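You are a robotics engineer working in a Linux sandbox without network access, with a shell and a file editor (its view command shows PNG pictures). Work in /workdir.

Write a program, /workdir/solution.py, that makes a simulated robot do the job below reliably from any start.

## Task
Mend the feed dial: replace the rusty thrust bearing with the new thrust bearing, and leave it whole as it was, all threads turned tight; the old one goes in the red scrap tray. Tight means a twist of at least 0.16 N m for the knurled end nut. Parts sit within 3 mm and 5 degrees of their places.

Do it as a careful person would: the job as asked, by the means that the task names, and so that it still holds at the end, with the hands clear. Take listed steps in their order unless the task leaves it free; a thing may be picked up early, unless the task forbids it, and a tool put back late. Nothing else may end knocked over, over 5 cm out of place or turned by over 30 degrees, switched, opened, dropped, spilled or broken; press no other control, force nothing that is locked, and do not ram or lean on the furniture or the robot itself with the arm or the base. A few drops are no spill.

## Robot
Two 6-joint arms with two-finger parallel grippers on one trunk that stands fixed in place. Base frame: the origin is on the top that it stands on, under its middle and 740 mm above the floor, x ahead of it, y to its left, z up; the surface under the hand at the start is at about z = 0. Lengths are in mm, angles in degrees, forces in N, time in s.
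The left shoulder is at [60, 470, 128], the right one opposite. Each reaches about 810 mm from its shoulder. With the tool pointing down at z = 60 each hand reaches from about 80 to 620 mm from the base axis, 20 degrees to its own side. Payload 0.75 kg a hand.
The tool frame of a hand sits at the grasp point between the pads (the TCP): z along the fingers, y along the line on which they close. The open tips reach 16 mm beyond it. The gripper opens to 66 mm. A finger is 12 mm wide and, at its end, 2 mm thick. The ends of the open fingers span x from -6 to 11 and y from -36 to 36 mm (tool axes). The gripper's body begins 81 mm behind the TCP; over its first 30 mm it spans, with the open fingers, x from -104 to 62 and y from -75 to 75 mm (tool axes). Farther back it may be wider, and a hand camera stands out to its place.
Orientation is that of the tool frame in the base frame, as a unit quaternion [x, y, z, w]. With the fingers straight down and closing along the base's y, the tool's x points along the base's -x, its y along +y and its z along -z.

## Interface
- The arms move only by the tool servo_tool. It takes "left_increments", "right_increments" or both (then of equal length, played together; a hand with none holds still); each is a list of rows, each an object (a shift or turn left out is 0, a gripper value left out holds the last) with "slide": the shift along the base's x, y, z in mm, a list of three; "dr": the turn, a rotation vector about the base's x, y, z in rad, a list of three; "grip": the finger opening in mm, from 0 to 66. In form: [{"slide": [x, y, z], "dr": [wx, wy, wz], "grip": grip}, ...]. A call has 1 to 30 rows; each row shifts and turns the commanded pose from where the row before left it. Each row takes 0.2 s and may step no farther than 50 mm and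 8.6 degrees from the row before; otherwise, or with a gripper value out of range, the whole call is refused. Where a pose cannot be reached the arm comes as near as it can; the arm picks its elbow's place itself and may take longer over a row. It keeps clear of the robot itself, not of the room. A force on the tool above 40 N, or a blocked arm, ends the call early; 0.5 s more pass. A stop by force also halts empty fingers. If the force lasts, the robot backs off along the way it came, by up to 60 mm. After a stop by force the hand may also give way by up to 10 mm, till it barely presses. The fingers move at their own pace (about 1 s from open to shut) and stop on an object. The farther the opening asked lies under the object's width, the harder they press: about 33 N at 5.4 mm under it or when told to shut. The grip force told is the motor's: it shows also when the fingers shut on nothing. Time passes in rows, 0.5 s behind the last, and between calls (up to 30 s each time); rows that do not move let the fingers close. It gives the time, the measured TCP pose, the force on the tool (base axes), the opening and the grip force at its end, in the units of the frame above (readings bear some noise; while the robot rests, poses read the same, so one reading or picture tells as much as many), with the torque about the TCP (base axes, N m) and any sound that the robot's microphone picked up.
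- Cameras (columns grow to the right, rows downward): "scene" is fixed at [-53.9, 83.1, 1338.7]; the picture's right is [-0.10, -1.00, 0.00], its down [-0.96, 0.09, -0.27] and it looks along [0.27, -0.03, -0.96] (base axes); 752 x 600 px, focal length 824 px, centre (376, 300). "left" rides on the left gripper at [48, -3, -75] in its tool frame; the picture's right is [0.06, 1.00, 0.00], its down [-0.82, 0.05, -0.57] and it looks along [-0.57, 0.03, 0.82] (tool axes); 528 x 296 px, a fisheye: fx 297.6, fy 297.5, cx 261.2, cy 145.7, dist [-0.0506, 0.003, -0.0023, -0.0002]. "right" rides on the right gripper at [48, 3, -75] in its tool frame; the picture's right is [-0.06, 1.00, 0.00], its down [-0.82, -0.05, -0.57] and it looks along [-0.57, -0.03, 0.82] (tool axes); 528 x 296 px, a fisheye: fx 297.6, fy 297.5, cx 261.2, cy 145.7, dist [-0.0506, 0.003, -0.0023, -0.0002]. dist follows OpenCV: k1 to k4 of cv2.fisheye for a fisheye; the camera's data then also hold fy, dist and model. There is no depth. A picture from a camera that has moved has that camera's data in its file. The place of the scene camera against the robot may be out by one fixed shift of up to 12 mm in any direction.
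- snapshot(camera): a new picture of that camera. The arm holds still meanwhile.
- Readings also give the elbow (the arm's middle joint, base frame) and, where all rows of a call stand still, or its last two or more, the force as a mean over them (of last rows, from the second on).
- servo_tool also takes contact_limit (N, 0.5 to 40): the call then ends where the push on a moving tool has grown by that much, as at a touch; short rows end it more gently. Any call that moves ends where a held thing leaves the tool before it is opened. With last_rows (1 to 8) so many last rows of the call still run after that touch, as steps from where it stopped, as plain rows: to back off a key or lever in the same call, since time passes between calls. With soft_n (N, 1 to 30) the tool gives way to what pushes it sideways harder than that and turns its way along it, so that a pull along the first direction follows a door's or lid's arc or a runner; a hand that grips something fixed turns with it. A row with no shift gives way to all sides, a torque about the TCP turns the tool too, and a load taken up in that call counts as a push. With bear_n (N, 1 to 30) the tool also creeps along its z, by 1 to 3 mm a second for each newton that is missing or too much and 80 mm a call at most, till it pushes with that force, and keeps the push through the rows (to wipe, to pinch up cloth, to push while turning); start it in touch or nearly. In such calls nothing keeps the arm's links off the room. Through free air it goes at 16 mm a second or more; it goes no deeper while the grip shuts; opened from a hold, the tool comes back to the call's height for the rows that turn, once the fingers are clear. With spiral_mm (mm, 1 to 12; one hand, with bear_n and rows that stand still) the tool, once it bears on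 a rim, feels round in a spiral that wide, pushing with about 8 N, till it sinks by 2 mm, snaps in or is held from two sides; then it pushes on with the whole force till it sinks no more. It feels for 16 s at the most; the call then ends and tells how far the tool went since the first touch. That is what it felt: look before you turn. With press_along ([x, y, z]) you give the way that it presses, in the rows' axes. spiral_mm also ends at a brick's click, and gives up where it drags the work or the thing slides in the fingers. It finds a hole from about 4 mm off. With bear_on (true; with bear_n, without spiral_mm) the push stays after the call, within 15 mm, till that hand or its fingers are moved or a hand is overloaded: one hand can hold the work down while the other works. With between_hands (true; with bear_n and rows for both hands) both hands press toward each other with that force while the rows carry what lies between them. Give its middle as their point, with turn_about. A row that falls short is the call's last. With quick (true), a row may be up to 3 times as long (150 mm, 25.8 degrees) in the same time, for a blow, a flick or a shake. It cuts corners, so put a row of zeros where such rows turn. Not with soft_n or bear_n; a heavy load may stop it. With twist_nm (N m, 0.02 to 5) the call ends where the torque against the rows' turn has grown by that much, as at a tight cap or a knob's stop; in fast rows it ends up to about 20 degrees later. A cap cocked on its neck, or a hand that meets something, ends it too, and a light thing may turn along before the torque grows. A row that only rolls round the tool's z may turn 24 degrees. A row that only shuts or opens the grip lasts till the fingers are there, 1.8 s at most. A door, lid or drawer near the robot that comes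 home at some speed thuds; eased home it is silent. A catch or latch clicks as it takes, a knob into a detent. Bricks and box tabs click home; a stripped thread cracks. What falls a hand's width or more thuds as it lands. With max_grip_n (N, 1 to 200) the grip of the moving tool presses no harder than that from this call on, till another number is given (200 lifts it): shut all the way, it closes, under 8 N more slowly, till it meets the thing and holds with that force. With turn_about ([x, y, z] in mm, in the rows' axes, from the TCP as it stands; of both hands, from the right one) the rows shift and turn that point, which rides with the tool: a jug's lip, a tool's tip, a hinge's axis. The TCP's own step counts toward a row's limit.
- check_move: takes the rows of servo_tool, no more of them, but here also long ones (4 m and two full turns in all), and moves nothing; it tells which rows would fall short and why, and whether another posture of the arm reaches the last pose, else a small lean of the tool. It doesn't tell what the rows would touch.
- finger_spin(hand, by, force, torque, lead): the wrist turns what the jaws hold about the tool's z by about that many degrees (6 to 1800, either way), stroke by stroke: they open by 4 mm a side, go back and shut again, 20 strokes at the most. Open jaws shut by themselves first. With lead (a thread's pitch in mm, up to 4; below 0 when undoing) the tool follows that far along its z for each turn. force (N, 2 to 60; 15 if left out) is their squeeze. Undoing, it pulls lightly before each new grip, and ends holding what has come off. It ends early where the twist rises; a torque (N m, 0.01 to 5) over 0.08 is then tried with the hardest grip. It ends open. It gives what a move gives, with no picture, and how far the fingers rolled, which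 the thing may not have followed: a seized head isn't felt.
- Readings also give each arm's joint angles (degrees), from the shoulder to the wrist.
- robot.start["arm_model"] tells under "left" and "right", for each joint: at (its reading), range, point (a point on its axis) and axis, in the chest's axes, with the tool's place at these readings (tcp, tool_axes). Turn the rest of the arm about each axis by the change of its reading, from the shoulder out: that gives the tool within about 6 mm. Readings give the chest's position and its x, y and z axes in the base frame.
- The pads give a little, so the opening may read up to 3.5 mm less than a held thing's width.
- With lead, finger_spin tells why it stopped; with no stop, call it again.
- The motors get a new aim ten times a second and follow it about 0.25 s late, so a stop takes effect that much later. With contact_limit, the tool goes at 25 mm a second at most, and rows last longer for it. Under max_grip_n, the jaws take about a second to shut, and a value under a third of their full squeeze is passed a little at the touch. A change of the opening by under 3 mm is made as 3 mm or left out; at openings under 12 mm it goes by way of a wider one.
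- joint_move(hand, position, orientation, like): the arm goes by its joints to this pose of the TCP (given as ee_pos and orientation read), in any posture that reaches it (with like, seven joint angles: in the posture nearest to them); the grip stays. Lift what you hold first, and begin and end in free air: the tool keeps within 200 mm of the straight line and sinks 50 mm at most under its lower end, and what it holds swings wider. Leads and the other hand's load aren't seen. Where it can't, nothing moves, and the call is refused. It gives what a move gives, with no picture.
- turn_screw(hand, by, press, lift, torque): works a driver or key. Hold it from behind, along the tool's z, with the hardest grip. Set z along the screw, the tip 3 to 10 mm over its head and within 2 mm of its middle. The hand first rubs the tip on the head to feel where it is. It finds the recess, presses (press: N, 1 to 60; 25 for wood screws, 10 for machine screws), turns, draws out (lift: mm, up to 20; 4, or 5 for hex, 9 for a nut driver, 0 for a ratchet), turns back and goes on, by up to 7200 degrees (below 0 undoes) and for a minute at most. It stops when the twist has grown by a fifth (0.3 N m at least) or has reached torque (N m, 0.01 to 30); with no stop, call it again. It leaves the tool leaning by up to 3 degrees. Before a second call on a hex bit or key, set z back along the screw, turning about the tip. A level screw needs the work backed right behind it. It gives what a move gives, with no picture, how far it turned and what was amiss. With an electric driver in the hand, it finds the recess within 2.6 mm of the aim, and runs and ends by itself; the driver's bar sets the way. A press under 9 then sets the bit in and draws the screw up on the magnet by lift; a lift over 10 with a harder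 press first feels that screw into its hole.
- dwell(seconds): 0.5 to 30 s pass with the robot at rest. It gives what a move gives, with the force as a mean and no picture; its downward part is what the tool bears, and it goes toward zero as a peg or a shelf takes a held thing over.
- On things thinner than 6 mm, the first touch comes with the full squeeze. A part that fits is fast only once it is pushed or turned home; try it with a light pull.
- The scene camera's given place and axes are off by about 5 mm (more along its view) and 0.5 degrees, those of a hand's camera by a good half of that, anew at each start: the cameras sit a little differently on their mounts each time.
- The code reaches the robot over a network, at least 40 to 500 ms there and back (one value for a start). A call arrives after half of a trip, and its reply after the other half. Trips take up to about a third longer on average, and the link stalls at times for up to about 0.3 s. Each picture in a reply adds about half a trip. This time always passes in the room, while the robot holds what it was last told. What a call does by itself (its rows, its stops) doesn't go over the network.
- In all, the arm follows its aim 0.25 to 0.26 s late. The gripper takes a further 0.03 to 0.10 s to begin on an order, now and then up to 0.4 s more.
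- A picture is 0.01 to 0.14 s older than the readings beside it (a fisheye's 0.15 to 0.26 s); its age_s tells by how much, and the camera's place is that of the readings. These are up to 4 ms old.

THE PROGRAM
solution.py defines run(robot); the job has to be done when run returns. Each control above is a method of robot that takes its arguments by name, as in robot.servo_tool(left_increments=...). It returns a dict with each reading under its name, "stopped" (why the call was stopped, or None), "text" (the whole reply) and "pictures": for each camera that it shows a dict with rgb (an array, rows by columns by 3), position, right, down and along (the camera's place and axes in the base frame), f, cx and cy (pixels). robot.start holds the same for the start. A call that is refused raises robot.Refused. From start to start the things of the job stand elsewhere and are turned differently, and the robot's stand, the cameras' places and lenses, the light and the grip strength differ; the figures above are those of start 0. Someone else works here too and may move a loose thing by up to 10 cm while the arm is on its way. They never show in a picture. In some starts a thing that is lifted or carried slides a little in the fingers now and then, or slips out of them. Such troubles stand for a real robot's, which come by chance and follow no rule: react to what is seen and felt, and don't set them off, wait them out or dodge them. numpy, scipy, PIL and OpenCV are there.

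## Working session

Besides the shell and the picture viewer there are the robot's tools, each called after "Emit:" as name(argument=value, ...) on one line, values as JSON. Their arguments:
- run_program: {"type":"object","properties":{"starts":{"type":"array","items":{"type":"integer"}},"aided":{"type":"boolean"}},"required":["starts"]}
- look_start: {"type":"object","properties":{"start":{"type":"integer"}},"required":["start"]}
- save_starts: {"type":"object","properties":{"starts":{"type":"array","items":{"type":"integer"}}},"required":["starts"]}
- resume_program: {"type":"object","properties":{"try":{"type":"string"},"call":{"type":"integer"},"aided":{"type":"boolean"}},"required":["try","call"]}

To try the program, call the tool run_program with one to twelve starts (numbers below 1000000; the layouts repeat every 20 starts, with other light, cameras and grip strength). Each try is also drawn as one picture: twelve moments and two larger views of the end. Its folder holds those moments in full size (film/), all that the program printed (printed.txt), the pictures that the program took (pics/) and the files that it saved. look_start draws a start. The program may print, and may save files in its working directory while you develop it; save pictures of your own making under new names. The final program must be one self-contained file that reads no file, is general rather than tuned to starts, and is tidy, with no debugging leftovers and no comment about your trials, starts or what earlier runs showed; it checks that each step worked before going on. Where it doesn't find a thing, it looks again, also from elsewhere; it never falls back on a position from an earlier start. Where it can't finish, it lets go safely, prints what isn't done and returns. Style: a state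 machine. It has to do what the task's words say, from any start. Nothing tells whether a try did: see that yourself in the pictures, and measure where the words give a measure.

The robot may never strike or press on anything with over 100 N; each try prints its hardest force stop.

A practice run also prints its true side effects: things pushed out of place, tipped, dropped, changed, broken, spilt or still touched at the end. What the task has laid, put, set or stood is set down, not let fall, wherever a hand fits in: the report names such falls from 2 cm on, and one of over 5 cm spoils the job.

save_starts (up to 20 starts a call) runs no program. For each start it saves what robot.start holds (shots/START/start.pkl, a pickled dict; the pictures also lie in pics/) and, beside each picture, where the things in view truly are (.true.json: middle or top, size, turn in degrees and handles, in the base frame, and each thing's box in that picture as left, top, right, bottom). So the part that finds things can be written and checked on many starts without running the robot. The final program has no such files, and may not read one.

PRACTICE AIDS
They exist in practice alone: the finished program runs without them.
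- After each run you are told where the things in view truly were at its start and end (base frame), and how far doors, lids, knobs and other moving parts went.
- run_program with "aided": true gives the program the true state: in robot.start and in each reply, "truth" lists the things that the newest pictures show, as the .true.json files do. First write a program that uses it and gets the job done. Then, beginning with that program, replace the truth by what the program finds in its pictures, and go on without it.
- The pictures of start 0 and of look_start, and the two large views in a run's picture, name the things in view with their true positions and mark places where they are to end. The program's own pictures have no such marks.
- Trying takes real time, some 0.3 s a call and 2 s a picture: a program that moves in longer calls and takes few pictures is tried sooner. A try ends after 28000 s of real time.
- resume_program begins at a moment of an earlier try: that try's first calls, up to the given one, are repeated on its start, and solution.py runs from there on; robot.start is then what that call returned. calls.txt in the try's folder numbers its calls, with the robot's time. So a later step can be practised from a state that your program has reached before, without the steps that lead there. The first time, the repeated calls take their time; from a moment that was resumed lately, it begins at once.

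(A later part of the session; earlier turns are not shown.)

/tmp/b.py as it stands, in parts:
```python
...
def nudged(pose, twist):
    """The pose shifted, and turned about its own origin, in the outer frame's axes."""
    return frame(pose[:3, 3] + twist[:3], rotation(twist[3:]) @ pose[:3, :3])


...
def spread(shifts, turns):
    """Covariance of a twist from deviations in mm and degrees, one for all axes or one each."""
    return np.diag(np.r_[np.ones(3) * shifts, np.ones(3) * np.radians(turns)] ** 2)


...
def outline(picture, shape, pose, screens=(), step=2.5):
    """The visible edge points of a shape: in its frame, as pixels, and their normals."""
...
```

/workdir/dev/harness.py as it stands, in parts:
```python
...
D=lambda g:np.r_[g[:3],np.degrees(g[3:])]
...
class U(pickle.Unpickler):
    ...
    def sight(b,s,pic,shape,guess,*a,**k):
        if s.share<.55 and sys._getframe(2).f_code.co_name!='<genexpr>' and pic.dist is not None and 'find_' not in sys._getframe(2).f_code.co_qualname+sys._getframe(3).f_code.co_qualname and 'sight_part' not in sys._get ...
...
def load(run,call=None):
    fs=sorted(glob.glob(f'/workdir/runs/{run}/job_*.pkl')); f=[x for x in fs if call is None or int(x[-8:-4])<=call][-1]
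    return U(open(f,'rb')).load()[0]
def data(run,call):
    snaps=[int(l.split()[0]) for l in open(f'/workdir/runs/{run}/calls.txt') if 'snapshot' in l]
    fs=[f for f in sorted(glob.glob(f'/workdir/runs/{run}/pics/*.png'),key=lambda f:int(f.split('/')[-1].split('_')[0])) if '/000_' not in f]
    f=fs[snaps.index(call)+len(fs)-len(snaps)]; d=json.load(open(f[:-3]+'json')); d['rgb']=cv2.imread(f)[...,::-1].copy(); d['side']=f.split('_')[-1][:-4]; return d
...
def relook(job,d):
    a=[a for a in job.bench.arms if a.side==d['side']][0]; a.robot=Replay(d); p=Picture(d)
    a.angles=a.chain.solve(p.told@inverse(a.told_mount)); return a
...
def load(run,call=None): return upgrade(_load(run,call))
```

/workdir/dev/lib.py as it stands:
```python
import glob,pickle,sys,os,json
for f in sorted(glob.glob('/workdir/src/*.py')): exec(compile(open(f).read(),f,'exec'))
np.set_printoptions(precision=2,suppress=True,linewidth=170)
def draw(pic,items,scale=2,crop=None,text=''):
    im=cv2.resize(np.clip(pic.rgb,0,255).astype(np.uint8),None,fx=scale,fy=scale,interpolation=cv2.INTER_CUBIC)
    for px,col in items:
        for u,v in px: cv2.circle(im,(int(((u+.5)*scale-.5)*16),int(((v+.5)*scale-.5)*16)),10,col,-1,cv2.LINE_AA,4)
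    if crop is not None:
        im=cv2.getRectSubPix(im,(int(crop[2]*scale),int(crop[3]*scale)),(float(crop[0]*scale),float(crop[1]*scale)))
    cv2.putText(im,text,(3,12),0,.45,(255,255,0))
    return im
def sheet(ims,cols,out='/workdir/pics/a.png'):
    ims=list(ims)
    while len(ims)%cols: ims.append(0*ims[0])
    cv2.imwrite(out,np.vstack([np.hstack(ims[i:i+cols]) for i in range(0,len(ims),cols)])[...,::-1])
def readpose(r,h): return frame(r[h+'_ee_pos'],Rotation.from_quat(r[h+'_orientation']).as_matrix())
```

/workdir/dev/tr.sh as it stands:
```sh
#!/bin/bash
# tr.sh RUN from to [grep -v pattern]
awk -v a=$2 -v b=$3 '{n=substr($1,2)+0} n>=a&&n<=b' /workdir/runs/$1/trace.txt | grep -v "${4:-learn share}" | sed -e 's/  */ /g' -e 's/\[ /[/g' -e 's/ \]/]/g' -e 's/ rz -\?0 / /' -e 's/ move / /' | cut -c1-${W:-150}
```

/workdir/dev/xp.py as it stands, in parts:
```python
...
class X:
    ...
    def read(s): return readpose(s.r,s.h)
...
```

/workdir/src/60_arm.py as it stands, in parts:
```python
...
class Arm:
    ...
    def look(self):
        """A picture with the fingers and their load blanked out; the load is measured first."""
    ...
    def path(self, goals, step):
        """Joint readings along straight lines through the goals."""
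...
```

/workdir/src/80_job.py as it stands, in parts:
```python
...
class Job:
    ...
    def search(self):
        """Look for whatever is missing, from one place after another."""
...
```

```bash
cd /workdir; W=190 dev/tr.sh 033_start133 474 520 | head -90; grep -n "====" runs/033_start133/trace.txt | head -40
```

```text
#474 r travel 20 [116.3 -59.8 -8.4] rz 135 -> [359.4 -231.9 207.5] yaw 128 lean 5.3 F [-8.9, -6.1, -4.6] tw 0.04 w 66.0 
#475 r travel 1 [-1.9 -3.1 7.9] -> [361.2 -234.3 214.] yaw 128 lean 0.7 F [10.4, 7.4, 4.2] tw 0.01 w 66.0 
#476 loosen right sight_dial
#476 on dial lock ring True z 104.0 yaw 0.0 ([320.0, -180.0, 110.0], -90.0, 0)
#476 calibrated right dial [320.53 -182.46 0.] ([193.0, -141.0, 9.0], 13.0, 0)
#476 ==== PICK_UP crank t 615.7
#477 r grip pick_up 1 [0 0 0] -> [361.5 -234.9 213.2] yaw 128 lean 0.6 F [11.2, 6.8, 4.4] tw -0.05 w 46.0 
#478 r travel 16 [-19. -122.2 -9.1] rz -106 -> [344. -358.7 209.3] yaw 22 lean 2.1 F [9.5, 3.0, 2.4] tw -0.02 w 46.0 
#479 r travel 7 [-0.7 -2.7 -144.8] rz -2 -> [337.6 -362.5 68.8] yaw 22 lean 1.0 F [1.1, 0.9, 4.2] tw -0.03 w 46.0 
#480 on table crank True pitch 0 [340.93 -363.05 0.] -67.3 ([337.0, -363.0, 27.0], -158.0, 0)
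#481 r creep 5 [6.1 -0. -15.] -> [343.9 -361.8 53.6] yaw 22 lean 0.7 F [0.1, 0.5, 3.2] tw -0.03 w 46.0 
#482 r creep 3 [-0.4 -1.2 -10.8] -> [344.8 -363.6 44.] yaw 22 lean 0.1 F [1.4, 0.9, 4.2] tw 0.01 w 46.0 
#483 r settle 2 [-1.5 1.8 -0.8] -> [342.8 -361. 42.4] yaw 23 lean 0.2 F [1.5, 2.1, 4.1] tw -0.08 w 46.0 
#484 r settle 2 [2.5 -0. 2.5] -> [342.8 -361.3 42.6] yaw 23 lean 0.1 F [-5.0, -2.7, 0.1] tw 0.03 w 46.0 
#485 POOR crank
#485 on table crank False pitch 0 [340.93 -363.05 0.] -67.3 ([337.0, -363.0, 27.0], -158.0, 0)
#485 !!!! Setback('the crank is not seen where it was')
#485 ==== RECOVER crank t 628.4
#486 r grip recover 1 [0 0 0] -> [342. -362.4 42.5] yaw 23 lean 0.4 F [-5.7, -2.2, -0.4] tw 0.08 w 56.0 
#487 r creep 3 [1.4 0.9 18.9] -> [342.1 -362.3 54.8] yaw 23 lean 0.4 F [0.1, -0.1, -7.8] tw -0.01 w 56.0 
#488 r creep 3 [-0.1 0.4 12.1] -> [341.7 -362.4 66.8] yaw 23 lean 0.4 F [-0.3, -0.2, -6.2] tw -0.05 w 56.0 
#489 r creep 3 [-0.1 0.3 12.] -> [341.6 -362.4 79.6] yaw 23 lean 0.4 F [0.2, -0.2, -6.2] tw 0.02 w 56.0 
#490 r creep 3 [-0.2 0.2 12.] -> [342.6 -362.2 91.4] yaw 23 lean 0.5 F [0.1, 0.4, -6.9] tw 0.10 w 56.0 
#491 r creep 4 [-0.3 0.1 12.] -> [343.8 -361.9 104.6] yaw 23 lean 0.4 F [3.4, 1.9, -5.4] tw -0.01 w 56.0 
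#492 r creep 4 [-1.5 -0.1 12.] -> [342.6 -362.6 113.8] yaw 23 lean 0.2 F [0.6, -0.4, -7.3] tw 0.04 w 56.0 
#493 r creep 4 [-0.3 0.2 12.] -> [341.9 -362.6 126.5] yaw 23 lean 0.2 F [1.2, -0.1, -6.6] tw 0.01 w 56.0 
#494 r creep 3 [-0.2 0.1 12.] -> [341.6 -362.5 138.3] yaw 22 lean 0.2 F [-0.1, -0.4, -6.5] tw 0.06 w 56.0 
#495 r creep 3 [-0.2 0.1 12.] -> [342.2 -362.5 150.6] yaw 23 lean 0.7 F [-0.3, -0.5, -6.9] tw -0.02 w 56.0 
#496 r creep 3 [-0.1 0.1 12.] -> [342.7 -361.8 162.3] yaw 23 lean 0.4 F [-0.3, 1.1, -6.5] tw 0.02 w 56.0 
#497 r creep 4 [-0.5 -0.2 12.] -> [342.8 -362.1 173.6] yaw 23 lean 0.3 F [0.3, 0.1, -6.1] tw -0.00 w 56.0 
#498 r creep 4 [-0.5 -0.1 12.] -> [342.2 -362.3 186.1] yaw 23 lean 0.4 F [1.5, 0.2, -5.9] tw 0.01 w 56.0 
#499 r creep 1 [-0. 0. 1.9] -> [342.6 -362.2 188.] yaw 23 lean 0.4 F [0.5, 0.7, -5.9] tw 0.03 w 56.0 
#499 ==== SEARCH crank t 645.3
#500 r travel 7 [-114.1 -64.5 129.9] rz 19 -> [234.8 -429.7 324.2] yaw 40 lean 0.7 F [0.0, 1.0, -6.2] tw 0.05 w 56.0 
#501 r travel 1 [-4.8 0.1 -6.8] -> [229.8 -429.6 322.8] yaw 40 lean 0.6 F [5.6, 0.4, 7.1] tw -0.07 w 56.0 
#502 find crank None {} TABLE pitch 0 [342.56 -362.92 0.] -67 ([337.0, -363.0, 27.0], -158.0, 0)
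#502 ==== IDENTIFY crank t 648.0
#503 r travel 6 [67.4 47.6 -122.1] rz -22 -> [293.1 -380.5 202.3] yaw 20 lean 1.2 F [0.9, 0.4, 4.0] tw -0.03 w 56.0 
#504 r travel 6 [3. -1.3 -117.6] rz -1 -> [294. -379.4 84.] yaw 20 lean 0.1 F [1.0, 0.9, 4.2] tw -0.01 w 56.0 
#505 r grip look_from 1 [0 0 0] -> [294. -379.2 82.5] yaw 20 lean 0.3 F [-0.3, 0.7, 2.1] tw 0.04 w 66.0 
#506 close crank True TABLE pitch 0 [342.18 -362.7 0.] -67 ([337.0, -363.0, 27.0], -158.0, 0)
#507 r travel 16 [59.4 -32.2 125.9] rz 81 -> [351.4 -412.6 203.9] yaw 100 lean 0.6 F [-6.9, -0.8, -3.8] tw -0.02 w 66.0 
#508 r travel 6 [-1.8 -2.8 -121.5] rz -1 -> [351.9 -414.5 86.3] yaw 100 lean 0.4 F [1.0, 1.3, 4.6] tw 0.04 w 66.0 
#509 close crank True TABLE pitch 0 [342.09 -365. 0.] -67 ([337.0, -363.0, 27.0], -158.0, 0)
#509 ==== PICK_UP crank t 691.8
#510 r grip pick_up 1 [0 0 0] -> [352. -415.5 85.6] yaw 100 lean 0.4 F [2.2, -0.2, 4.4] tw -0.00 w 46.0 
#511 r travel 15 [-8.9 52.3 122.6] rz -76 -> [343.6 -364.6 203.8] yaw 23 lean 0.7 F [-7.2, -3.5, -5.2] tw -0.00 w 46.0 
#512 r travel 7 [0.5 -1.7 -135.3] rz -2 -> [344. -362.2 74.2] yaw 23 lean 0.2 F [1.6, 1.0, 4.1] tw 0.01 w 46.0 
#513 on table crank True pitch 0 [341.18 -362.91 0.] -67.3 ([337.0, -363.0, 27.0], -158.0, 0)
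#514 r creep 4 [-0.1 0.1 -15.1] -> [343.5 -362.7 59.4] yaw 23 lean 0.1 F [1.4, 1.2, 5.0] tw -0.06 w 46.0 
#515 r creep 4 [0.2 0.3 -15.1] -> [343.9 -361.8 44.1] yaw 23 lean 0.2 F [3.1, 0.8, 5.0] tw -0.07 w 46.0 
#516 r creep 1 [-0.4 -0.2 -1.1] -> [343.5 -362.2 43.1] yaw 23 lean 0.2 F [2.6, 0.3, 4.7] tw -0.06 w 46.0 
#517 POOR crank
#517 on table crank False pitch 0 [341.18 -362.91 0.] -67.3 ([337.0, -363.0, 27.0], -158.0, 0)
#517 !!!! Setback('the crank is not seen where it was')
#517 ==== RECOVER crank t 732.2
#518 r grip recover 1 [0 0 0] -> [342.2 -363. 42.4] yaw 23 lean 0.2 F [-3.1, -0.8, 2.4] tw 0.01 w 56.0 
#519 r creep 3 [3.5 1.6 21.1] -> [341. -362. 54.7] yaw 22 lean 0.4 F [0.4, -1.2, -7.2] tw 0.05 w 56.0 
#520 r creep 4 [0.8 -0.4 12.1] -> [342.1 -361.8 67.4] yaw 23 lean 0.2 F [0.5, 1.3, -8.0] tw -0.01 w 56.0 
1:#0 ==== SURVEY None t 0.0
30:#14 ==== SEARCH None t 33.8
34:#17 ==== IDENTIFY new bearing t 42.9
41:#23 ==== UNSCREW end nut t 53.8
164:#135 ==== PARK end nut t 200.0
177:#146 ==== PULL_OFF crank t 212.2
198:#163 ==== PARK crank t 232.8
211:#174 ==== PULL_OFF lock ring t 246.3
231:#190 ==== PARK lock ring t 266.7
246:#203 ==== PULL_OFF drum t 283.3
270:#223 ==== PARK drum t 310.5
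283:#234 ==== PULL_OFF rusty bearing t 323.5
315:#262 ==== SCRAP rusty bearing t 356.6
328:#272 ==== PICK_UP new bearing t 368.4
351:#291 ==== PUT_ON new bearing t 390.5
398:#327 ==== PICK_UP drum t 431.0
415:#340 ==== PUT_ON drum t 447.4
460:#377 ==== PICK_UP lock ring t 486.0
480:#393 ==== PUT_ON lock ring t 506.7
520:#422 ==== RECOVER lock ring t 553.1
527:#428 ==== PUT_ON lock ring t 560.5
582:#466 ==== INSPECT lock ring t 602.5
603:#476 ==== PICK_UP crank t 615.7
616:#485 ==== RECOVER crank t 628.4
631:#499 ==== SEARCH crank t 645.3
635:#502 ==== IDENTIFY crank t 648.0
643:#509 ==== PICK_UP crank t 691.8
655:#517 ==== RECOVER crank t 732.2
670:#531 ==== SEARCH crank t 750.5
674:#534 ==== IDENTIFY crank t 753.3
682:#541 ==== PICK_UP crank t 796.7
694:#549 ==== RECOVER crank t 837.1
709:#563 ==== SEARCH crank t 855.0
713:#566 ==== IDENTIFY crank t 857.7
721:#573 ==== PICK_UP crank t 901.4
733:#581 ==== RECOVER crank t 942.2
748:#595 ==== SEARCH crank t 960.3
752:#598 ==== IDENTIFY crank t 963.0
760:#605 ==== PICK_UP crank t 1007.0
771:#612 ==== RECOVER crank t 1047.1
```

```bash
cd /workdir; cat > dev/t52.py <<'E'
import sys; sys.path.insert(0,'/workdir/dev')
from harness import *
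ims=[]
def test(run,c0,name,w,*cs):
  for c in cs:
    job=load(run,c0); b=job.bench; part=getattr(b,name)
    d=data(run,c); a=relook(job,d); a.width=w; a.load=None; p=a.look()
    for off in (2,6):
        s=max((b.belief.sight(p,part.shape,nudged(part.on_table,np.r_[0,0,0,0,0,np.radians(t)]),spread((off,off,.2),(.25,.25,5 if not part.round else .01))) for t in (-10,0,10)),key=merit)
        print(run,c,name,off,'%.2f'%s.share,s.count,D(s.doubt@s.weight))
    q=nudged(part.on_table,s.doubt@s.weight)
    ims.append(draw(p,[],1.5,None,f'{run} {c}'))
    ims.append(draw(p,[(outline(p,part.shape,q)[1],(255,0,0))],1.5,None,f'{run} {c}'))
test('033_start133',509,'crank',46,513,517)
for r,c in (('033_start124',364),('033_start129',329)):
    c0=max(int(f[-8:-4]) for f in glob.glob(f'runs/{r}/job_*') if int(f[-8:-4])<c)
    test(r,c0,'drum',66,c)
sheet(ims,2)
E
python dev/t52.py; W=190 dev/tr.sh 033_start124 350 365;  W=190 dev/tr.sh 033_start129 315 330
```

```text
033_start133 513 crank 2 0.69 257 [-0.68  2.25 -2.41 -0.07  0.23 -0.02]
033_start133 513 crank 6 0.70 257 [-0.69  2.25 -2.4  -0.08  0.21 -0.03]
033_start133 517 crank 2 0.47 354 [-0.84  1.89  0.11  0.04 -0.02  0.5 ]
033_start133 517 crank 6 0.48 354 [-0.83  1.91  0.12  0.04 -0.04  0.47]
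033_start124 364 drum 2 0.05 365 [ 7.21  4.53 -0.34  0.05 -0.06  0.26]
033_start124 364 drum 6 0.06 370 [ 7.81 -3.19 -0.44 -0.    0.   -0.01]
033_start129 329 drum 2 0.01 427 [ 1.49 -3.39 -0.32 -0.04  0.03  0.06]
033_start129 329 drum 6 0.01 364 [ 1.7  19.7   0.9   0.07 -0.05 -0.01]
#350 r grip release 1 [0 0 0] -> [306. -76.2 85.6] yaw 60 lean 0.9 F [1.3, 2.2, 6.2] tw -0.00 w 43.5 
#351 r creep 5 [0.9 1.2 33.4] -> [304.6 -79.3 100.] yaw 60 lean 2.1 F [0.9, 0.9, -7.7] tw -0.02 w 43.5 
#352 r creep 6 [1.2 2.5 20.1] -> [306.1 -77.2 120.6] yaw 60 lean 1.3 F [1.8, 2.2, -6.9] tw 0.01 w 43.5 
#353 r creep 6 [-0. 0.3 20.1] -> [307.1 -75.9 138.8] yaw 60 lean 1.5 F [1.6, 2.2, -5.9] tw -0.00 w 43.5 
#354 r creep 6 [-0.6 -0.3 20.1] -> [307. -76.1 160.3] yaw 61 lean 0.7 F [0.8, 0.3, -6.3] tw -0.01 w 43.5 
#355 r creep 3 [-0.5 -0.1 10.7] -> [307.2 -76.1 170.1] yaw 61 lean 1.0 F [0.9, 1.4, -6.1] tw -0.01 w 43.5 
#356 on dial new bearing True z 70.0 yaw 30.0 ([320.0, -80.0, 76.0], 103.0, 0)
#356 ==== PICK_UP drum t 516.0
#357 r grip pick_up 1 [0 0 0] -> [307.4 -76. 171.7] yaw 61 lean 0.8 F [6.1, 8.4, -2.2] tw -0.00 w 66.0 
#358 r travel 8 [101.2 -118.9 30.9] rz 19 -> [408.3 -190.1 205.9] yaw 79 lean 1.5 F [13.1, 10.7, 4.3] tw 0.03 w 66.0 
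#359 r travel 7 [-2.2 1.5 -142.2] rz 1 -> [404.2 -191.7 77.1] yaw 80 lean 0.3 F [1.4, 1.6, 5.0] tw 0.01 w 66.0 
#360 on table drum True pitch 0 [403.79 -193.3 0.] 19.8 ([354.0, -191.0, 11.0], -71.0, 0)
#361 r creep 4 [0. 0.8 -15.1] -> [404. -191.1 62.3] yaw 80 lean 0.5 F [1.1, 0.7, 5.7] tw -0.05 w 66.0 
#362 r creep 4 [0.2 0.5 -15.1] -> [402.7 -191.9 46.5] yaw 80 lean 0.3 F [-3.0, -2.9, 3.1] tw -0.00 w 66.0 
#363 r settle 2 [3.4 2.7 2.1] -> [403.9 -191.4 45.5] yaw 80 lean 0.1 F [-7.6, -6.9, 0.7] tw 0.04 w 66.0 
#364 POOR drum
#364 on table drum False pitch 0 [403.79 -193.3 0.] 19.8 ([331.0, -189.0, 11.0], -70.0, 0)
#364 !!!! Setback('the drum is not seen where it was')
#364 ==== RECOVER drum t 527.4
#365 r grip recover 1 [0 0 0] -> [403.9 -191.4 45.5] yaw 80 lean 0.1 F [-8.0, -7.3, 1.3] tw 0.02 w 66.0 
#315 r creep 3 [-0. 1.1 -10.1] -> [358.3 -27.7 89.2] yaw 75 lean 0.7 F [0.6, -0.2, 3.9] tw -0.02 w 32.8 
#316 r grip release 1 [0 0 0] -> [358. -27.8 87.2] yaw 75 lean 0.7 F [9.3, 12.5, 8.2] tw -0.00 w 43.8 
#317 r creep 5 [0.3 0.5 35.1] -> [355.4 -26.2 102.6] yaw 75 lean 0.9 F [2.1, 3.3, -5.8] tw 0.01 w 43.8 
#318 r creep 6 [2. -1.8 20.1] -> [356.1 -25.4 125.7] yaw 75 lean 0.7 F [1.0, 0.1, -5.1] tw 0.01 w 43.8 
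#319 r creep 6 [1.3 -2.6 20.] -> [357.9 -26.4 148.8] yaw 75 lean 0.4 F [-3.6, -2.7, -5.4] tw -0.00 w 43.8 
#320 r creep 6 [0.1 -0.9 7.5] -> [359.1 -27.1 166.8] yaw 76 lean 0.9 F [-4.4, -6.2, -1.2] tw 0.03 w 43.8 
#321 r creep 2 [-1.4 -1.5 16.5] -> [359.2 -27.2 170.5] yaw 75 lean 0.8 F [-0.1, -0.1, -5.8] tw -0.01 w 43.8 
#322 on dial new bearing True z 70.0 yaw -120.2 ([370.0, -30.0, 76.0], -55.0, 0)
#322 ==== PICK_UP drum t 439.5
#323 r grip pick_up 1 [0 0 0] -> [359. -27.2 170.5] yaw 75 lean 0.8 F [8.1, 12.5, 0.8] tw -0.08 w 65.8 
#324 r travel 10 [-81.6 -225. 36.9] rz -35 -> [274.4 -251.7 216.6] yaw 40 lean 1.2 F [6.3, 6.8, 3.6] tw -0.04 w 65.8 
#325 r travel 8 [1.9 3.2 -152.7] -> [270.1 -254.7 73.1] yaw 40 lean 0.5 F [0.6, 0.6, 4.8] tw -0.02 w 65.8 
#326 on table drum True pitch 0 [269.78 -254.49 0.] -19.8 ([240.0, -201.0, 11.0], -111.0, 0)
#327 r creep 4 [1.2 1.6 -15.5] -> [272.8 -252.8 59.5] yaw 40 lean 0.2 F [0.3, 0.0, 4.9] tw -0.05 w 65.8 
#328 r creep 4 [-1.1 0.1 -14.] -> [271.9 -253.7 46.3] yaw 40 lean 0.1 F [1.3, 0.1, 5.1] tw -0.07 w 65.8 
#329 POOR drum
#329 on table drum False pitch 0 [269.78 -254.49 0.] -19.8 ([221.0, -181.0, 11.0], -111.0, 0)
#329 !!!! Setback('the drum is not seen where it was')
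#329 ==== RECOVER drum t 449.9
#330 r grip recover 1 [0 0 0] -> [271.9 -253.7 46.3] yaw 40 lean 0.1 F [1.7, -0.2, 4.2] tw -0.06 w 65.8 
```

View /workdir/pics/a.png

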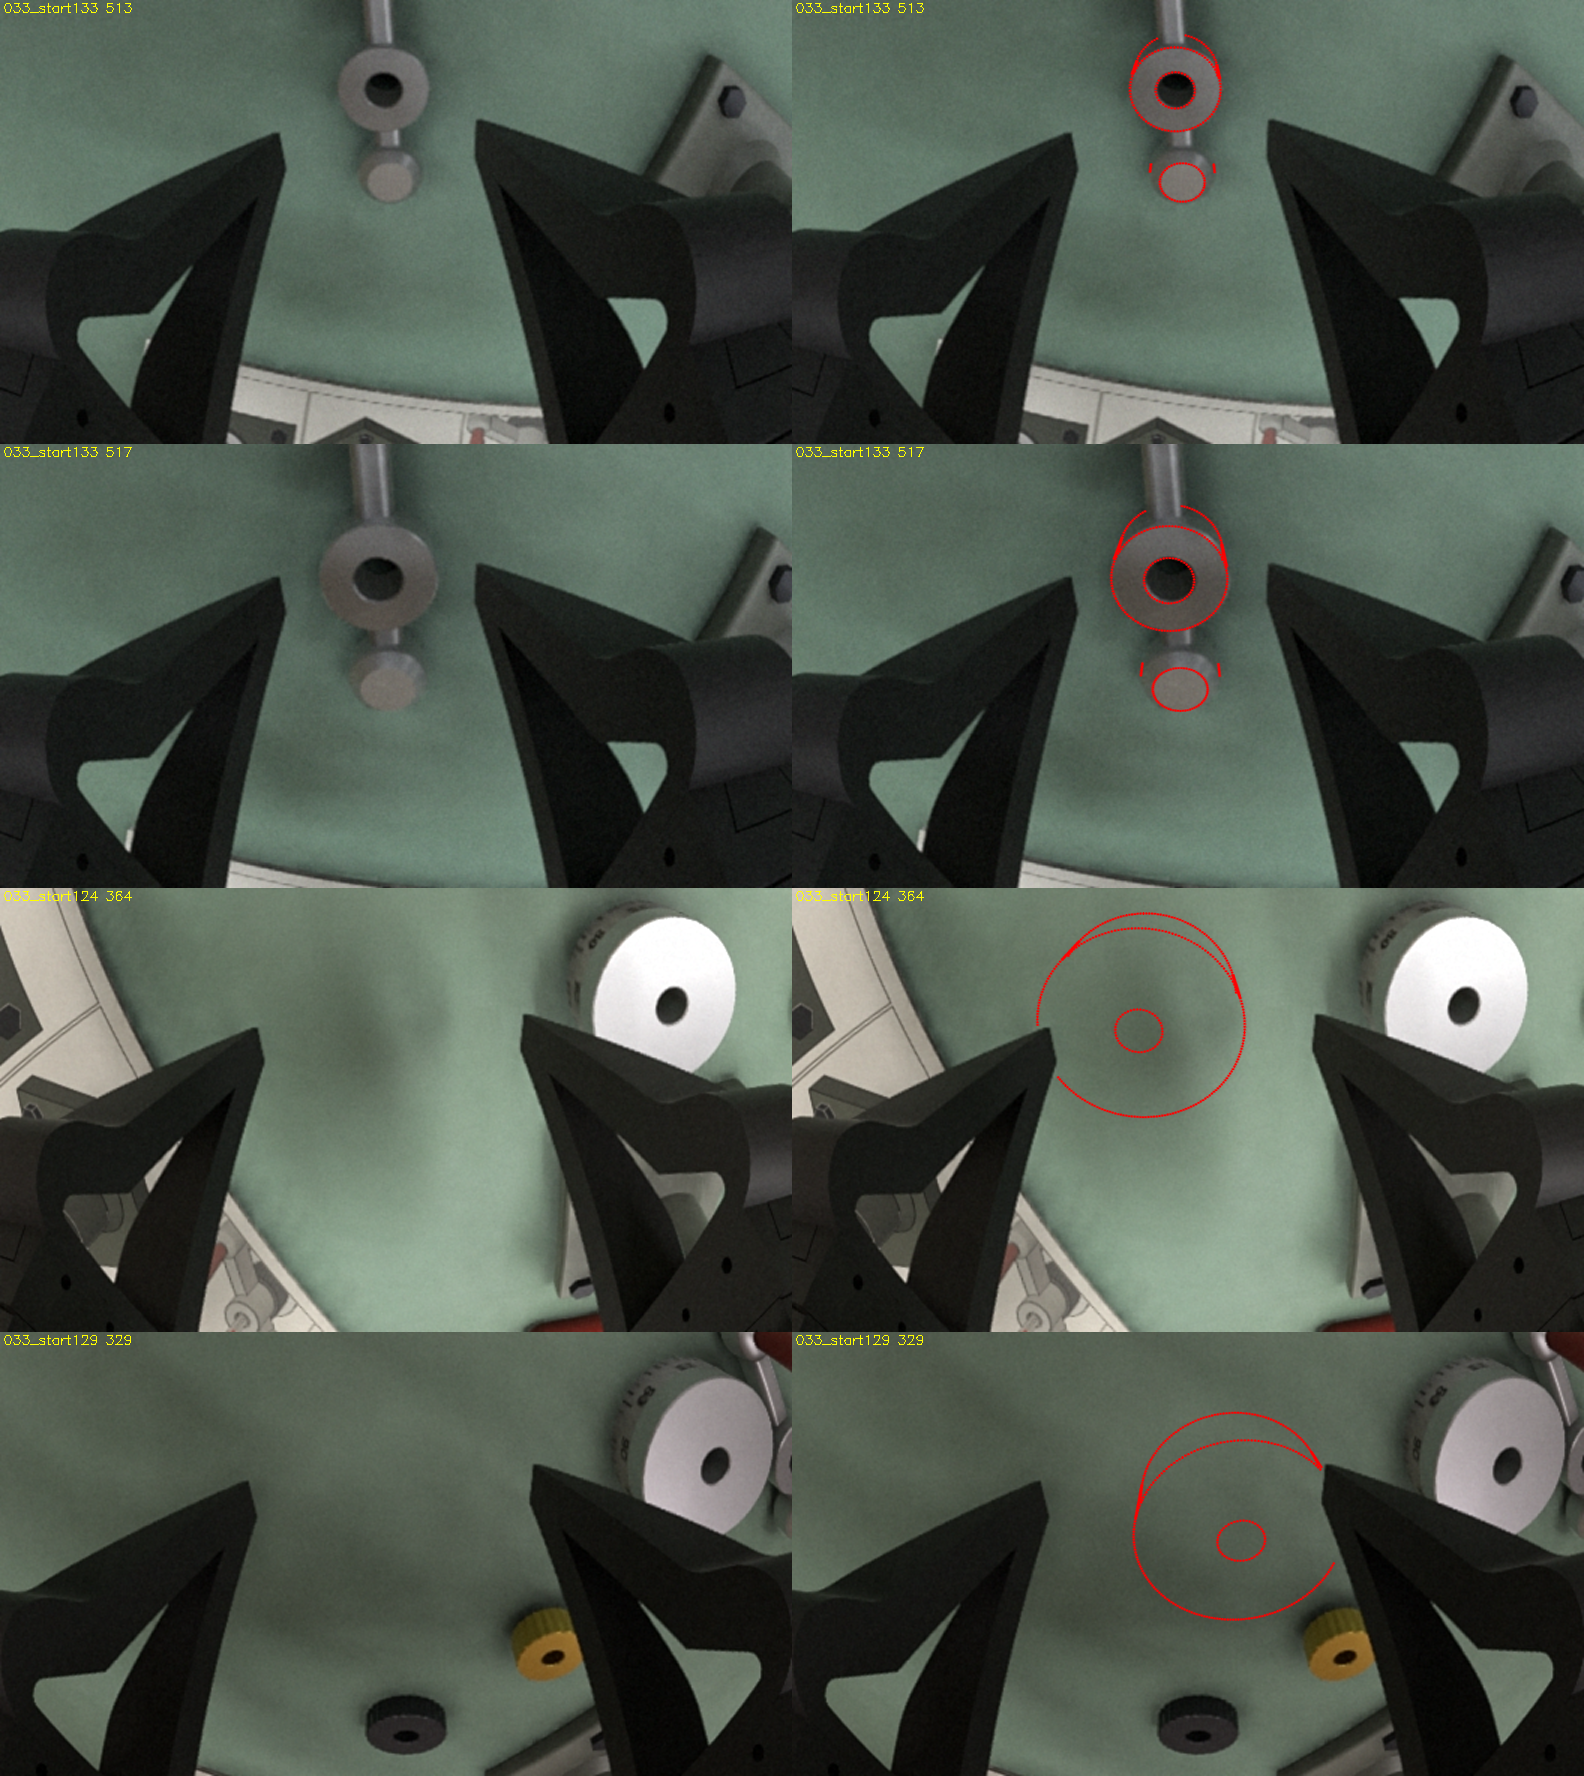

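```bash
cd /workdir; cat > dev/shares.py <<'E'
import glob,re,sys,collections,numpy as np
S=collections.defaultdict(list)
for pat in sys.argv[1:]:
  for f in glob.glob(f'/workdir/runs/{pat}_start*/trace.txt'):
    L=open(f).read().split('\n')
    for a,b in zip(L,L[1:]):
        m=re.search(r'learn share (\S+) n (\d+)',a)
        if m:
            k=re.search(r'(on table|on dial) (.*?) True',b)
            S[k.groups() if k else ('dial','')].append((float(m[1]),int(m[2]),f.split('/')[-2][:3]+'/'+f.split('/')[-2][9:]+a.split()[0]))
for k,v in sorted(S.items()):
    v.sort(); print(k,len(v),'pct 2/10/50',np.percentile([x[0] for x in v],[2,10,50]).round(2),v[:5])
E
python dev/shares.py 033 022; grep -c POOR runs/033*/trace.txt; grep POOR runs/033_start126/trace.txt | head -30
```

```text
('dial', '') 680 pct 2/10/50 [0.53 0.6  0.7 ] [(0.5, 59, '022/125#507'), (0.51, 107, '033/126#546'), (0.51, 118, '033/126#407'), (0.51, 140, '033/126#453'), (0.51, 206, '033/133#301')]
('on dial', 'crank') 232 pct 2/10/50 [0.66 0.71 0.79] [(0.58, 190, '022/124#163'), (0.6, 128, '033/138#37'), (0.64, 175, '033/135#170'), (0.65, 181, '022/124#379'), (0.65, 186, '022/124#282')]
('on dial', 'drum') 41 pct 2/10/50 [0.75 0.81 0.86] [(0.74, 243, '033/129#429'), (0.75, 180, '033/138#503'), (0.77, 174, '033/135#228'), (0.78, 235, '033/135#396'), (0.81, 177, '033/126#201')]
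('on dial', 'end nut') 557 pct 2/10/50 [0.67 0.7  0.8 ] [(0.65, 129, '033/135#632'), (0.65, 134, '033/135#8'), (0.66, 144, '033/135#527'), (0.66, 146, '033/126#558'), (0.66, 253, '022/124#110')]
('on dial', 'lock ring') 44 pct 2/10/50 [0.64 0.65 0.74] [(0.61, 95, '022/123#182'), (0.64, 87, '033/133#178'), (0.64, 94, '022/125#168'), (0.64, 97, '033/129#182'), (0.65, 91, '033/124#165')]
('on dial', 'new bearing') 19 pct 2/10/50 [0.92 0.94 0.96] [(0.92, 96, '022/125#397'), (0.92, 99, '022/122#364'), (0.94, 64, '022/120#362'), (0.94, 89, '022/121#367'), (0.94, 92, '022/106#380')]
('on dial', 'rusty bearing') 24 pct 2/10/50 [0.82 0.85 0.89] [(0.82, 72, '022/125#270'), (0.83, 71, '033/126#240'), (0.85, 70, '022/125#260'), (0.85, 72, '022/125#263'), (0.86, 71, '033/135#268')]
('on table', 'crank') 82 pct 2/10/50 [0.55 0.58 0.68] [(0.53, 363, '033/137#468'), (0.54, 360, '022/125#499'), (0.55, 393, '033/126#487'), (0.55, 394, '033/137#471'), (0.56, 348, '033/114#435')]
('on table', 'drum') 81 pct 2/10/50 [0.62 0.71 0.82] [(0.56, 452, '033/129#392'), (0.61, 443, '033/129#364'), (0.63, 444, '022/116#387'), (0.67, 443, '033/138#405'), (0.69, 442, '033/129#359')]
('on table', 'end nut') 74 pct 2/10/50 [0.67 0.7  0.78] [(0.62, 263, '033/126#534'), (0.66, 263, '022/128#509'), (0.69, 262, '022/107#521'), (0.69, 263, '022/120#519'), (0.69, 263, '022/123#548')]
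('on table', 'lock ring') 76 pct 2/10/50 [0.58 0.64 0.75] [(0.56, 338, '033/126#445'), (0.58, 337, '022/107#432'), (0.59, 339, '033/129#439'), (0.61, 337, '022/120#422'), (0.61, 338, '022/128#415')]
('on table', 'new bearing') 73 pct 2/10/50 [0.62 0.67 0.74] [(0.57, 317, '022/123#349'), (0.62, 316, '022/107#333'), (0.63, 318, '022/122#324'), (0.64, 317, '022/128#312'), (0.64, 318, '033/137#333')]
('on table', 'rusty bearing') 83 pct 2/10/50 [0.64 0.71 0.82] [(0.62, 318, '022/107#302'), (0.64, 315, '033/136#272'), (0.64, 317, '022/121#283'), (0.69, 240, '022/120#301'), (0.69, 315, '022/128#282')]
runs/033_start114/trace.txt:2
runs/033_start124/trace.txt:2
runs/033_start126/trace.txt:23
runs/033_start129/trace.txt:6
runs/033_start130/trace.txt:1
runs/033_start133/trace.txt:19
runs/033_start135/trace.txt:2
runs/033_start136/trace.txt:0
runs/033_start137/trace.txt:0
runs/033_start138/trace.txt:4
#8    POOR whole 0.53 n 479 [ -8.06 -22.73  -2.12  -1.55   1.25  -2.59]
#8    POOR whole 0.53 n 479 [ -8.06 -22.74  -1.98  -1.52   1.24  -2.59]
#174    POOR BASE 0.52 n 337 [-0.27  0.04 -0.35  0.01  0.05 -0.03]
#174    POOR BASE 0.52 n 337 [-0.27  0.06 -0.39  0.04  0.06 -0.05]
#356    POOR BASE 0.47 n 218 [ 0.69 -0.11 -0.45 -0.01 -0.08 -0.1 ]
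#356    POOR BASE 0.49 n 220 [ 0.88 -0.68 -3.21 -0.4  -0.07  0.05]
#399    POOR BASE 0.54 n 161 [ 0.4  -0.19  0.45 -0.04 -0.09 -0.02]
#407    POOR BASE 0.51 n 118 [ 0.41  0.13 -0.48  0.02 -0.05 -0.08]
#407    POOR BASE 0.53 n 115 [ 0.52 -0.44 -4.69 -0.37  0.08  0.  ]
#450    POOR BASE 0.49 n 147 [-0.17 -0.17  0.1  -0.07 -0.01 -0.01]
#450    POOR BASE 0.52 n 143 [ 0.41 -1.26 -2.47 -0.51 -0.06  0.29]
#453    POOR BASE 0.51 n 140 [-0.88 -0.05 -0.94 -0.04  0.22 -0.09]
#457    POOR BASE 0.52 n 137 [ 0.39 -0.19 -0.65 -0.03 -0.06 -0.08]
#457    POOR BASE 0.55 n 132 [ 0.6  -0.79 -4.39 -0.22  0.19  0.04]
#492    POOR BASE 0.38 n 53 [ 0.21 -0.08  0.41  0.   -0.02 -0.01]
#492    POOR BASE 0.47 n 57 [ 0.11 -0.47  1.78  0.02 -0.14  0.02]
#495    POOR BASE 0.52 n 65 [ 0.06  0.67  0.07  0.06 -0.04  0.01]
#495    POOR BASE 0.51 n 62 [ 0.68  0.9   0.43  0.12 -0.22  0.11]
#503    POOR BASE 0.44 n 89 [ 0.62  0.22  0.21  0.04 -0.1  -0.05]
#539    POOR BASE 0.49 n 143 [ 0.04  0.87 -0.27  0.07 -0.02  0.05]
#539    POOR BASE 0.51 n 144 [-0.18  0.88  0.03  0.06 -0.07  0.11]
#542    POOR BASE 0.53 n 122 [-1.23 -0.28  0.15 -0.01  0.19  0.17]
#546    POOR BASE 0.51 n 107 [ 1.64  0.34  0.53  0.07 -0.24 -0.04]
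```

```bash
cd /workdir; W=170 dev/tr.sh 033_start133 398 466 | grep -v travel | head -70
```

```text
#399 load lock ring in hand [1.81 -0.1 20.67] tilt [0.24 -0.15] at [355.32 -217.18 183.73] yaw 0.1 true ([355.0, -215.0, 191.0], -90.0, 1)
#399 loosen right sight_dial
#402 r settle 2 [0.4 -0.1 -4.4] -> [322.7 -180.6 179.4] yaw 45 lean 0.5 F [2.1, 0.6, 3.9] tw -0.02 w 36.0 
#403 load lock ring in hand [1.84 -0.11 20.66] tilt [0.28 -0.15] at [320.78 -182.01 158.48] yaw -0.1 true ([321.0, -180.0, 165.0], -90.0, 1)
#403 POOR BASE 0.53 n 132 [-0.85 -1.09 -2.4 -0.23 0.17 0.02]
#403 loosen right sight_dial
#404 r settle 2 [-0.6 0. -8.3] -> [323.1 -180.9 174.7] yaw 45 lean 0.2 F [1.4, 1.4, 3.7] tw -0.03 w 36.0 
#405 r settle 2 [-2.3 -0.1 -0.8] -> [322.3 -181.3 173.9] yaw 45 lean 0.3 F [-0.1, 0.4, 2.6] tw -0.00 w 36.0 
#406 r settle 2 [1.2 2. 2.4] -> [320.9 -181.9 172.4] yaw 45 lean 0.7 F [-6.7, -6.5, -4.0] tw -0.02 w 36.0 
#407 r settle 2 [1.6 1.7 1.] -> [321.4 -181. 172.] yaw 45 lean 0.6 F [-4.8, -6.6, -3.4] tw -0.04 w 36.0 
#408 r settle 2 [0.4 0.2 1.2] -> [322.2 -180.2 173.2] yaw 45 lean 0.3 F [-6.8, -7.5, -3.9] tw 0.06 w 36.0 
#409 r settle 2 [-0.2 -0.4 0.4] -> [322.2 -180.2 173.3] yaw 45 lean 0.2 F [-7.4, -7.6, -4.0] tw 0.02 w 36.0 
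#410 r creep 2 [-1.7 -2.1 -6.5] -> [322.6 -180.5 170.1] yaw 45 lean 0.1 F [2.6, 1.9, 1.9] tw 0.07 w 36.0 
#411 r creep 2 [-0.7 -0.2 -4.] -> [321.8 -180.9 166.6] yaw 45 lean 0.2 F [1.6, 2.6, 3.9] tw 0.02 w 36.0 
#412 r creep 2 [0.2 0.2 -4.] -> [322.2 -180.6 164.3] yaw 45 lean 0.0 F [2.2, 2.8, 4.1] tw -0.03 w 36.0 
#413 r creep 2 [-0.2 -0.1 -4.] -> [322.3 -181. 160.2] yaw 45 lean 0.5 F [0.9, 1.1, 3.0] tw -0.01 w 36.0 
#414 r creep 1 [-0.3 0.3 -2.5] -> [322.1 -180.9 157.8] yaw 45 lean 0.5 F [0.9, 1.5, 4.2] tw -0.02 w 36.0 
#415 r creep 1 [0.7 -0.5 -4.] -> [322.3 -180.6 153.3] yaw 45 lean 0.3 F [0.3, 2.1, 3.6] tw -0.01 w 36.0 
#416 r creep 2 [-0. -0. -4.] -> [322.5 -180.6 150.2] yaw 45 lean 0.3 F [1.7, 0.9, 4.9] tw -0.01 w 36.0 
#417 r creep 1 [-0.3 -0.1 -2.6] -> [322.1 -180.9 146.9] yaw 45 lean 0.2 F [1.9, 2.5, 4.3] tw -0.02 w 36.0 
#418 r creep 3 [0.1 -0. -10.] -> [321.9 -180.8 137.7] yaw 45 lean 0.2 F [1.7, 2.3, 4.2] tw -0.01 w 36.0 
#419 r creep 3 [0.1 -0. -10.] -> [322.1 -180.8 129.4] yaw 45 lean 0.4 F [3.2, 2.2, 9.7] tw -0.08 w 36.0 
#420 r creep 2 [0.1 -0. -5.2] -> [322.1 -180.8 129.1] yaw 45 lean 0.1 F [2.0, 1.8, 17.6] tw -0.03 w 36.0 
#421 r feel_for_hole put_on 1 [-0. -0. 4.9] -> [322.2 -180.8 129.1] yaw 45 lean 0.1 F [-1.0, -1.0, 7.2] tw -0.00 w 36.0 
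#422 note None ['the right tool went since the first touch: [0.6, 0.6, -1.0]']
#422 r feel_for_hole put_on 3 [0 0 0] -> [322.6 -180.1 128.2] yaw 45 lean 1.1 F [-9.7, -10.4, 10.7] tw -0.04 w 36.0 {'bear_n': 5, 'spiral_mm': 3}
#422 loosen right distrust
#422 !!!! Setback('the lock ring does not go down the spindle')
#422 ==== RECOVER lock ring t 553.1
#423 r creep 3 [0.2 0.4 17.7] -> [322.6 -180. 134.4] yaw 45 lean 1.9 F [-4.2, -4.9, -5.1] tw 0.03 w 36.0 
#424 r creep 3 [-0.1 0. 12.] -> [322.7 -180.1 138.9] yaw 45 lean 2.3 F [1.0, 0.2, -8.6] tw -0.00 w 36.0 
#425 r creep 3 [-0.1 -0. 12.] -> [322.8 -180.1 149.6] yaw 45 lean 2.3 F [-0.6, -1.1, -8.0] tw -0.02 w 36.0 
#426 r creep 3 [-0.1 -0. 12.] -> [323.8 -178.5 163.6] yaw 45 lean 1.1 F [2.5, 2.3, -6.5] tw -0.04 w 36.0 
#427 r creep 4 [-1. -1.1 12.] -> [323.4 -178.8 175.4] yaw 45 lean 1.2 F [1.3, 1.9, -7.3] tw 0.04 w 36.0 
#428 r creep 4 [-0.6 -0.8 12.] -> [322.7 -179.4 187.3] yaw 45 lean 1.2 F [1.0, -0.8, -7.1] tw 0.01 w 36.0 
#428 ==== PUT_ON lock ring t 560.5
#431 load lock ring in hand [1.46 -0.01 20.49] tilt [0.26 -0.13] at [273.98 -256.2 188.13] yaw 13.0 true ([272.0, -254.0, 191.0], -78.0, 1)
#434 load lock ring in hand [1.59 -0.18 20.49] tilt [0.31 -0.15] at [243.99 -171.76 190.54] yaw -51.9 true ([242.0, -171.0, 194.0], -142.0, 1)
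#437 load lock ring in hand [1.45 -0.14 20.46] tilt [0.25 -0.13] at [362.43 -235.06 192.96] yaw 83.3 true ([361.0, -234.0, 197.0], -7.0, 0)
#437 POOR whole 0.54 n 176 [0.91 5.14 0.53 0.63 -0.2 -0.25]
#437 loosen right sight_dial
#437 POOR whole 0.50 n 174 [0.37 4.97 -2.34 0.59 0.01 0.38]
#437 calibrated right dial [320.62 -182.25 0.] ([193.0, -141.0, 9.0], 13.0, 0)
#440 load lock ring in hand [1.5 -0.16 20.48] tilt [0.28 -0.15] at [285.63 -143.27 186.34] yaw 0.0 true ([284.0, -140.0, 190.0], -91.0, 2)
#440 POOR BASE 0.54 n 147 [-0.86 0.72 0.96 0.13 0.13 0.14]
#440 loosen right sight_dial
#440 POOR BASE 0.54 n 144 [-0.19 -0.28 -1.56 -0.21 0.35 0.82]
#443 load lock ring in hand [1.52 -0.09 20.49] tilt [0.27 -0.14] at [356.05 -219.53 183.54] yaw -0.0 true ([354.0, -216.0, 189.0], -91.0, 1)
#443 loosen right sight_dial
#446 r settle 2 [-0.6 -1.5 -4.8] -> [322.2 -181.2 177.7] yaw 45 lean 0.2 F [1.4, 2.5, 4.2] tw -0.02 w 36.0 
#447 load lock ring in hand [1.55 -0.15 20.49] tilt [0.3 -0.15] at [321.08 -182.37 157.28] yaw -0.0 true ([320.0, -180.0, 161.0], -91.0, 1)
#447 loosen right sight_dial
#448 r settle 2 [-0.5 0.1 -3.7] -> [322.6 -182.2 175.4] yaw 45 lean 0.5 F [1.5, -0.5, 4.2] tw -0.04 w 36.0 
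#449 r settle 2 [-0.8 0.9 -1.5] -> [322.5 -181.9 173.3] yaw 45 lean 0.4 F [2.0, 1.8, 3.5] tw -0.01 w 36.0 
#450 r settle 2 [-0.7 0.7 0.2] -> [321.4 -180.8 173.2] yaw 45 lean 0.4 F [-0.3, -0.5, 3.3] tw -0.02 w 36.0 
#451 r creep 2 [0.3 -0.1 -4.] -> [320.9 -180.5 170.2] yaw 45 lean 0.4 F [1.2, 1.4, 4.4] tw -0.01 w 36.0 
#452 r creep 2 [1.4 -1. -4.] -> [320.7 -180.6 166.5] yaw 45 lean 0.5 F [0.2, 2.0, 4.1] tw 0.02 w 36.0 
#453 r creep 2 [0.9 -0.3 -4.] -> [322. -181.3 163.] yaw 45 lean 0.4 F [1.1, 1.4, 3.9] tw -0.02 w 36.0 
#454 r creep 2 [-0.3 0.3 -4.] -> [322.1 -181.4 156.7] yaw 45 lean 0.1 F [2.3, 2.0, 3.9] tw 0.01 w 36.0 
#455 r creep 2 [-0.2 0.2 -4.] -> [322.6 -180.9 153.7] yaw 45 lean 0.1 F [1.1, 1.6, 4.4] tw -0.00 w 36.0 
#456 r creep 2 [-0.6 -0. -4.] -> [322.2 -181.5 149.4] yaw 45 lean 0.2 F [2.9, 1.7, 4.6] tw -0.00 w 36.0 
#457 r creep 1 [-0.3 0.3 -1.9] -> [322. -181.4 147.8] yaw 45 lean 0.4 F [-0.2, -0.8, 1.8] tw -0.04 w 36.0 
#458 r creep 3 [0.1 -0. -10.] -> [322.1 -181.2 138.6] yaw 45 lean 0.5 F [1.2, 1.3, 4.5] tw -0.06 w 36.0 
#459 r creep 3 [0.1 -0. -10.] -> [322. -180.7 128.5] yaw 45 lean 0.5 F [1.5, 1.5, 4.4] tw 0.02 w 36.0 
#460 r creep 2 [0.1 -0. -4.5] -> [322.4 -180.5 127.] yaw 45 lean 0.4 F [3.3, 2.1, 12.1] tw -0.00 w 36.0 
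#461 r creep 1 [-0.2 -0.2 -3.1] -> [322.5 -180.4 127.] yaw 45 lean 0.2 F [1.5, 1.2, 17.0] tw -0.03 w 36.0 
#462 r grip release 2 [0.7 0.4 6.] -> [321.6 -181.4 124.8] yaw 45 lean 0.6 F [-3.0, -2.9, 0.5] tw 0.02 w 47.2 
#463 r creep 5 [0.3 0.7 31.3] -> [321.5 -181.7 145.3] yaw 45 lean 0.6 F [1.7, 0.1, -6.5] tw -0.02 w 47.2 
#464 r creep 5 [-0.2 0. 20.] -> [321.3 -182. 165.2] yaw 45 lean 0.7 F [1.1, 0.6, -6.4] tw 0.01 w 47.2 
#465 r creep 2 [0. 0.2 5.8] -> [322. -181.4 171.7] yaw 45 lean 0.6 F [0.4, 0.2, -7.6] tw 0.01 w 47.2 
```

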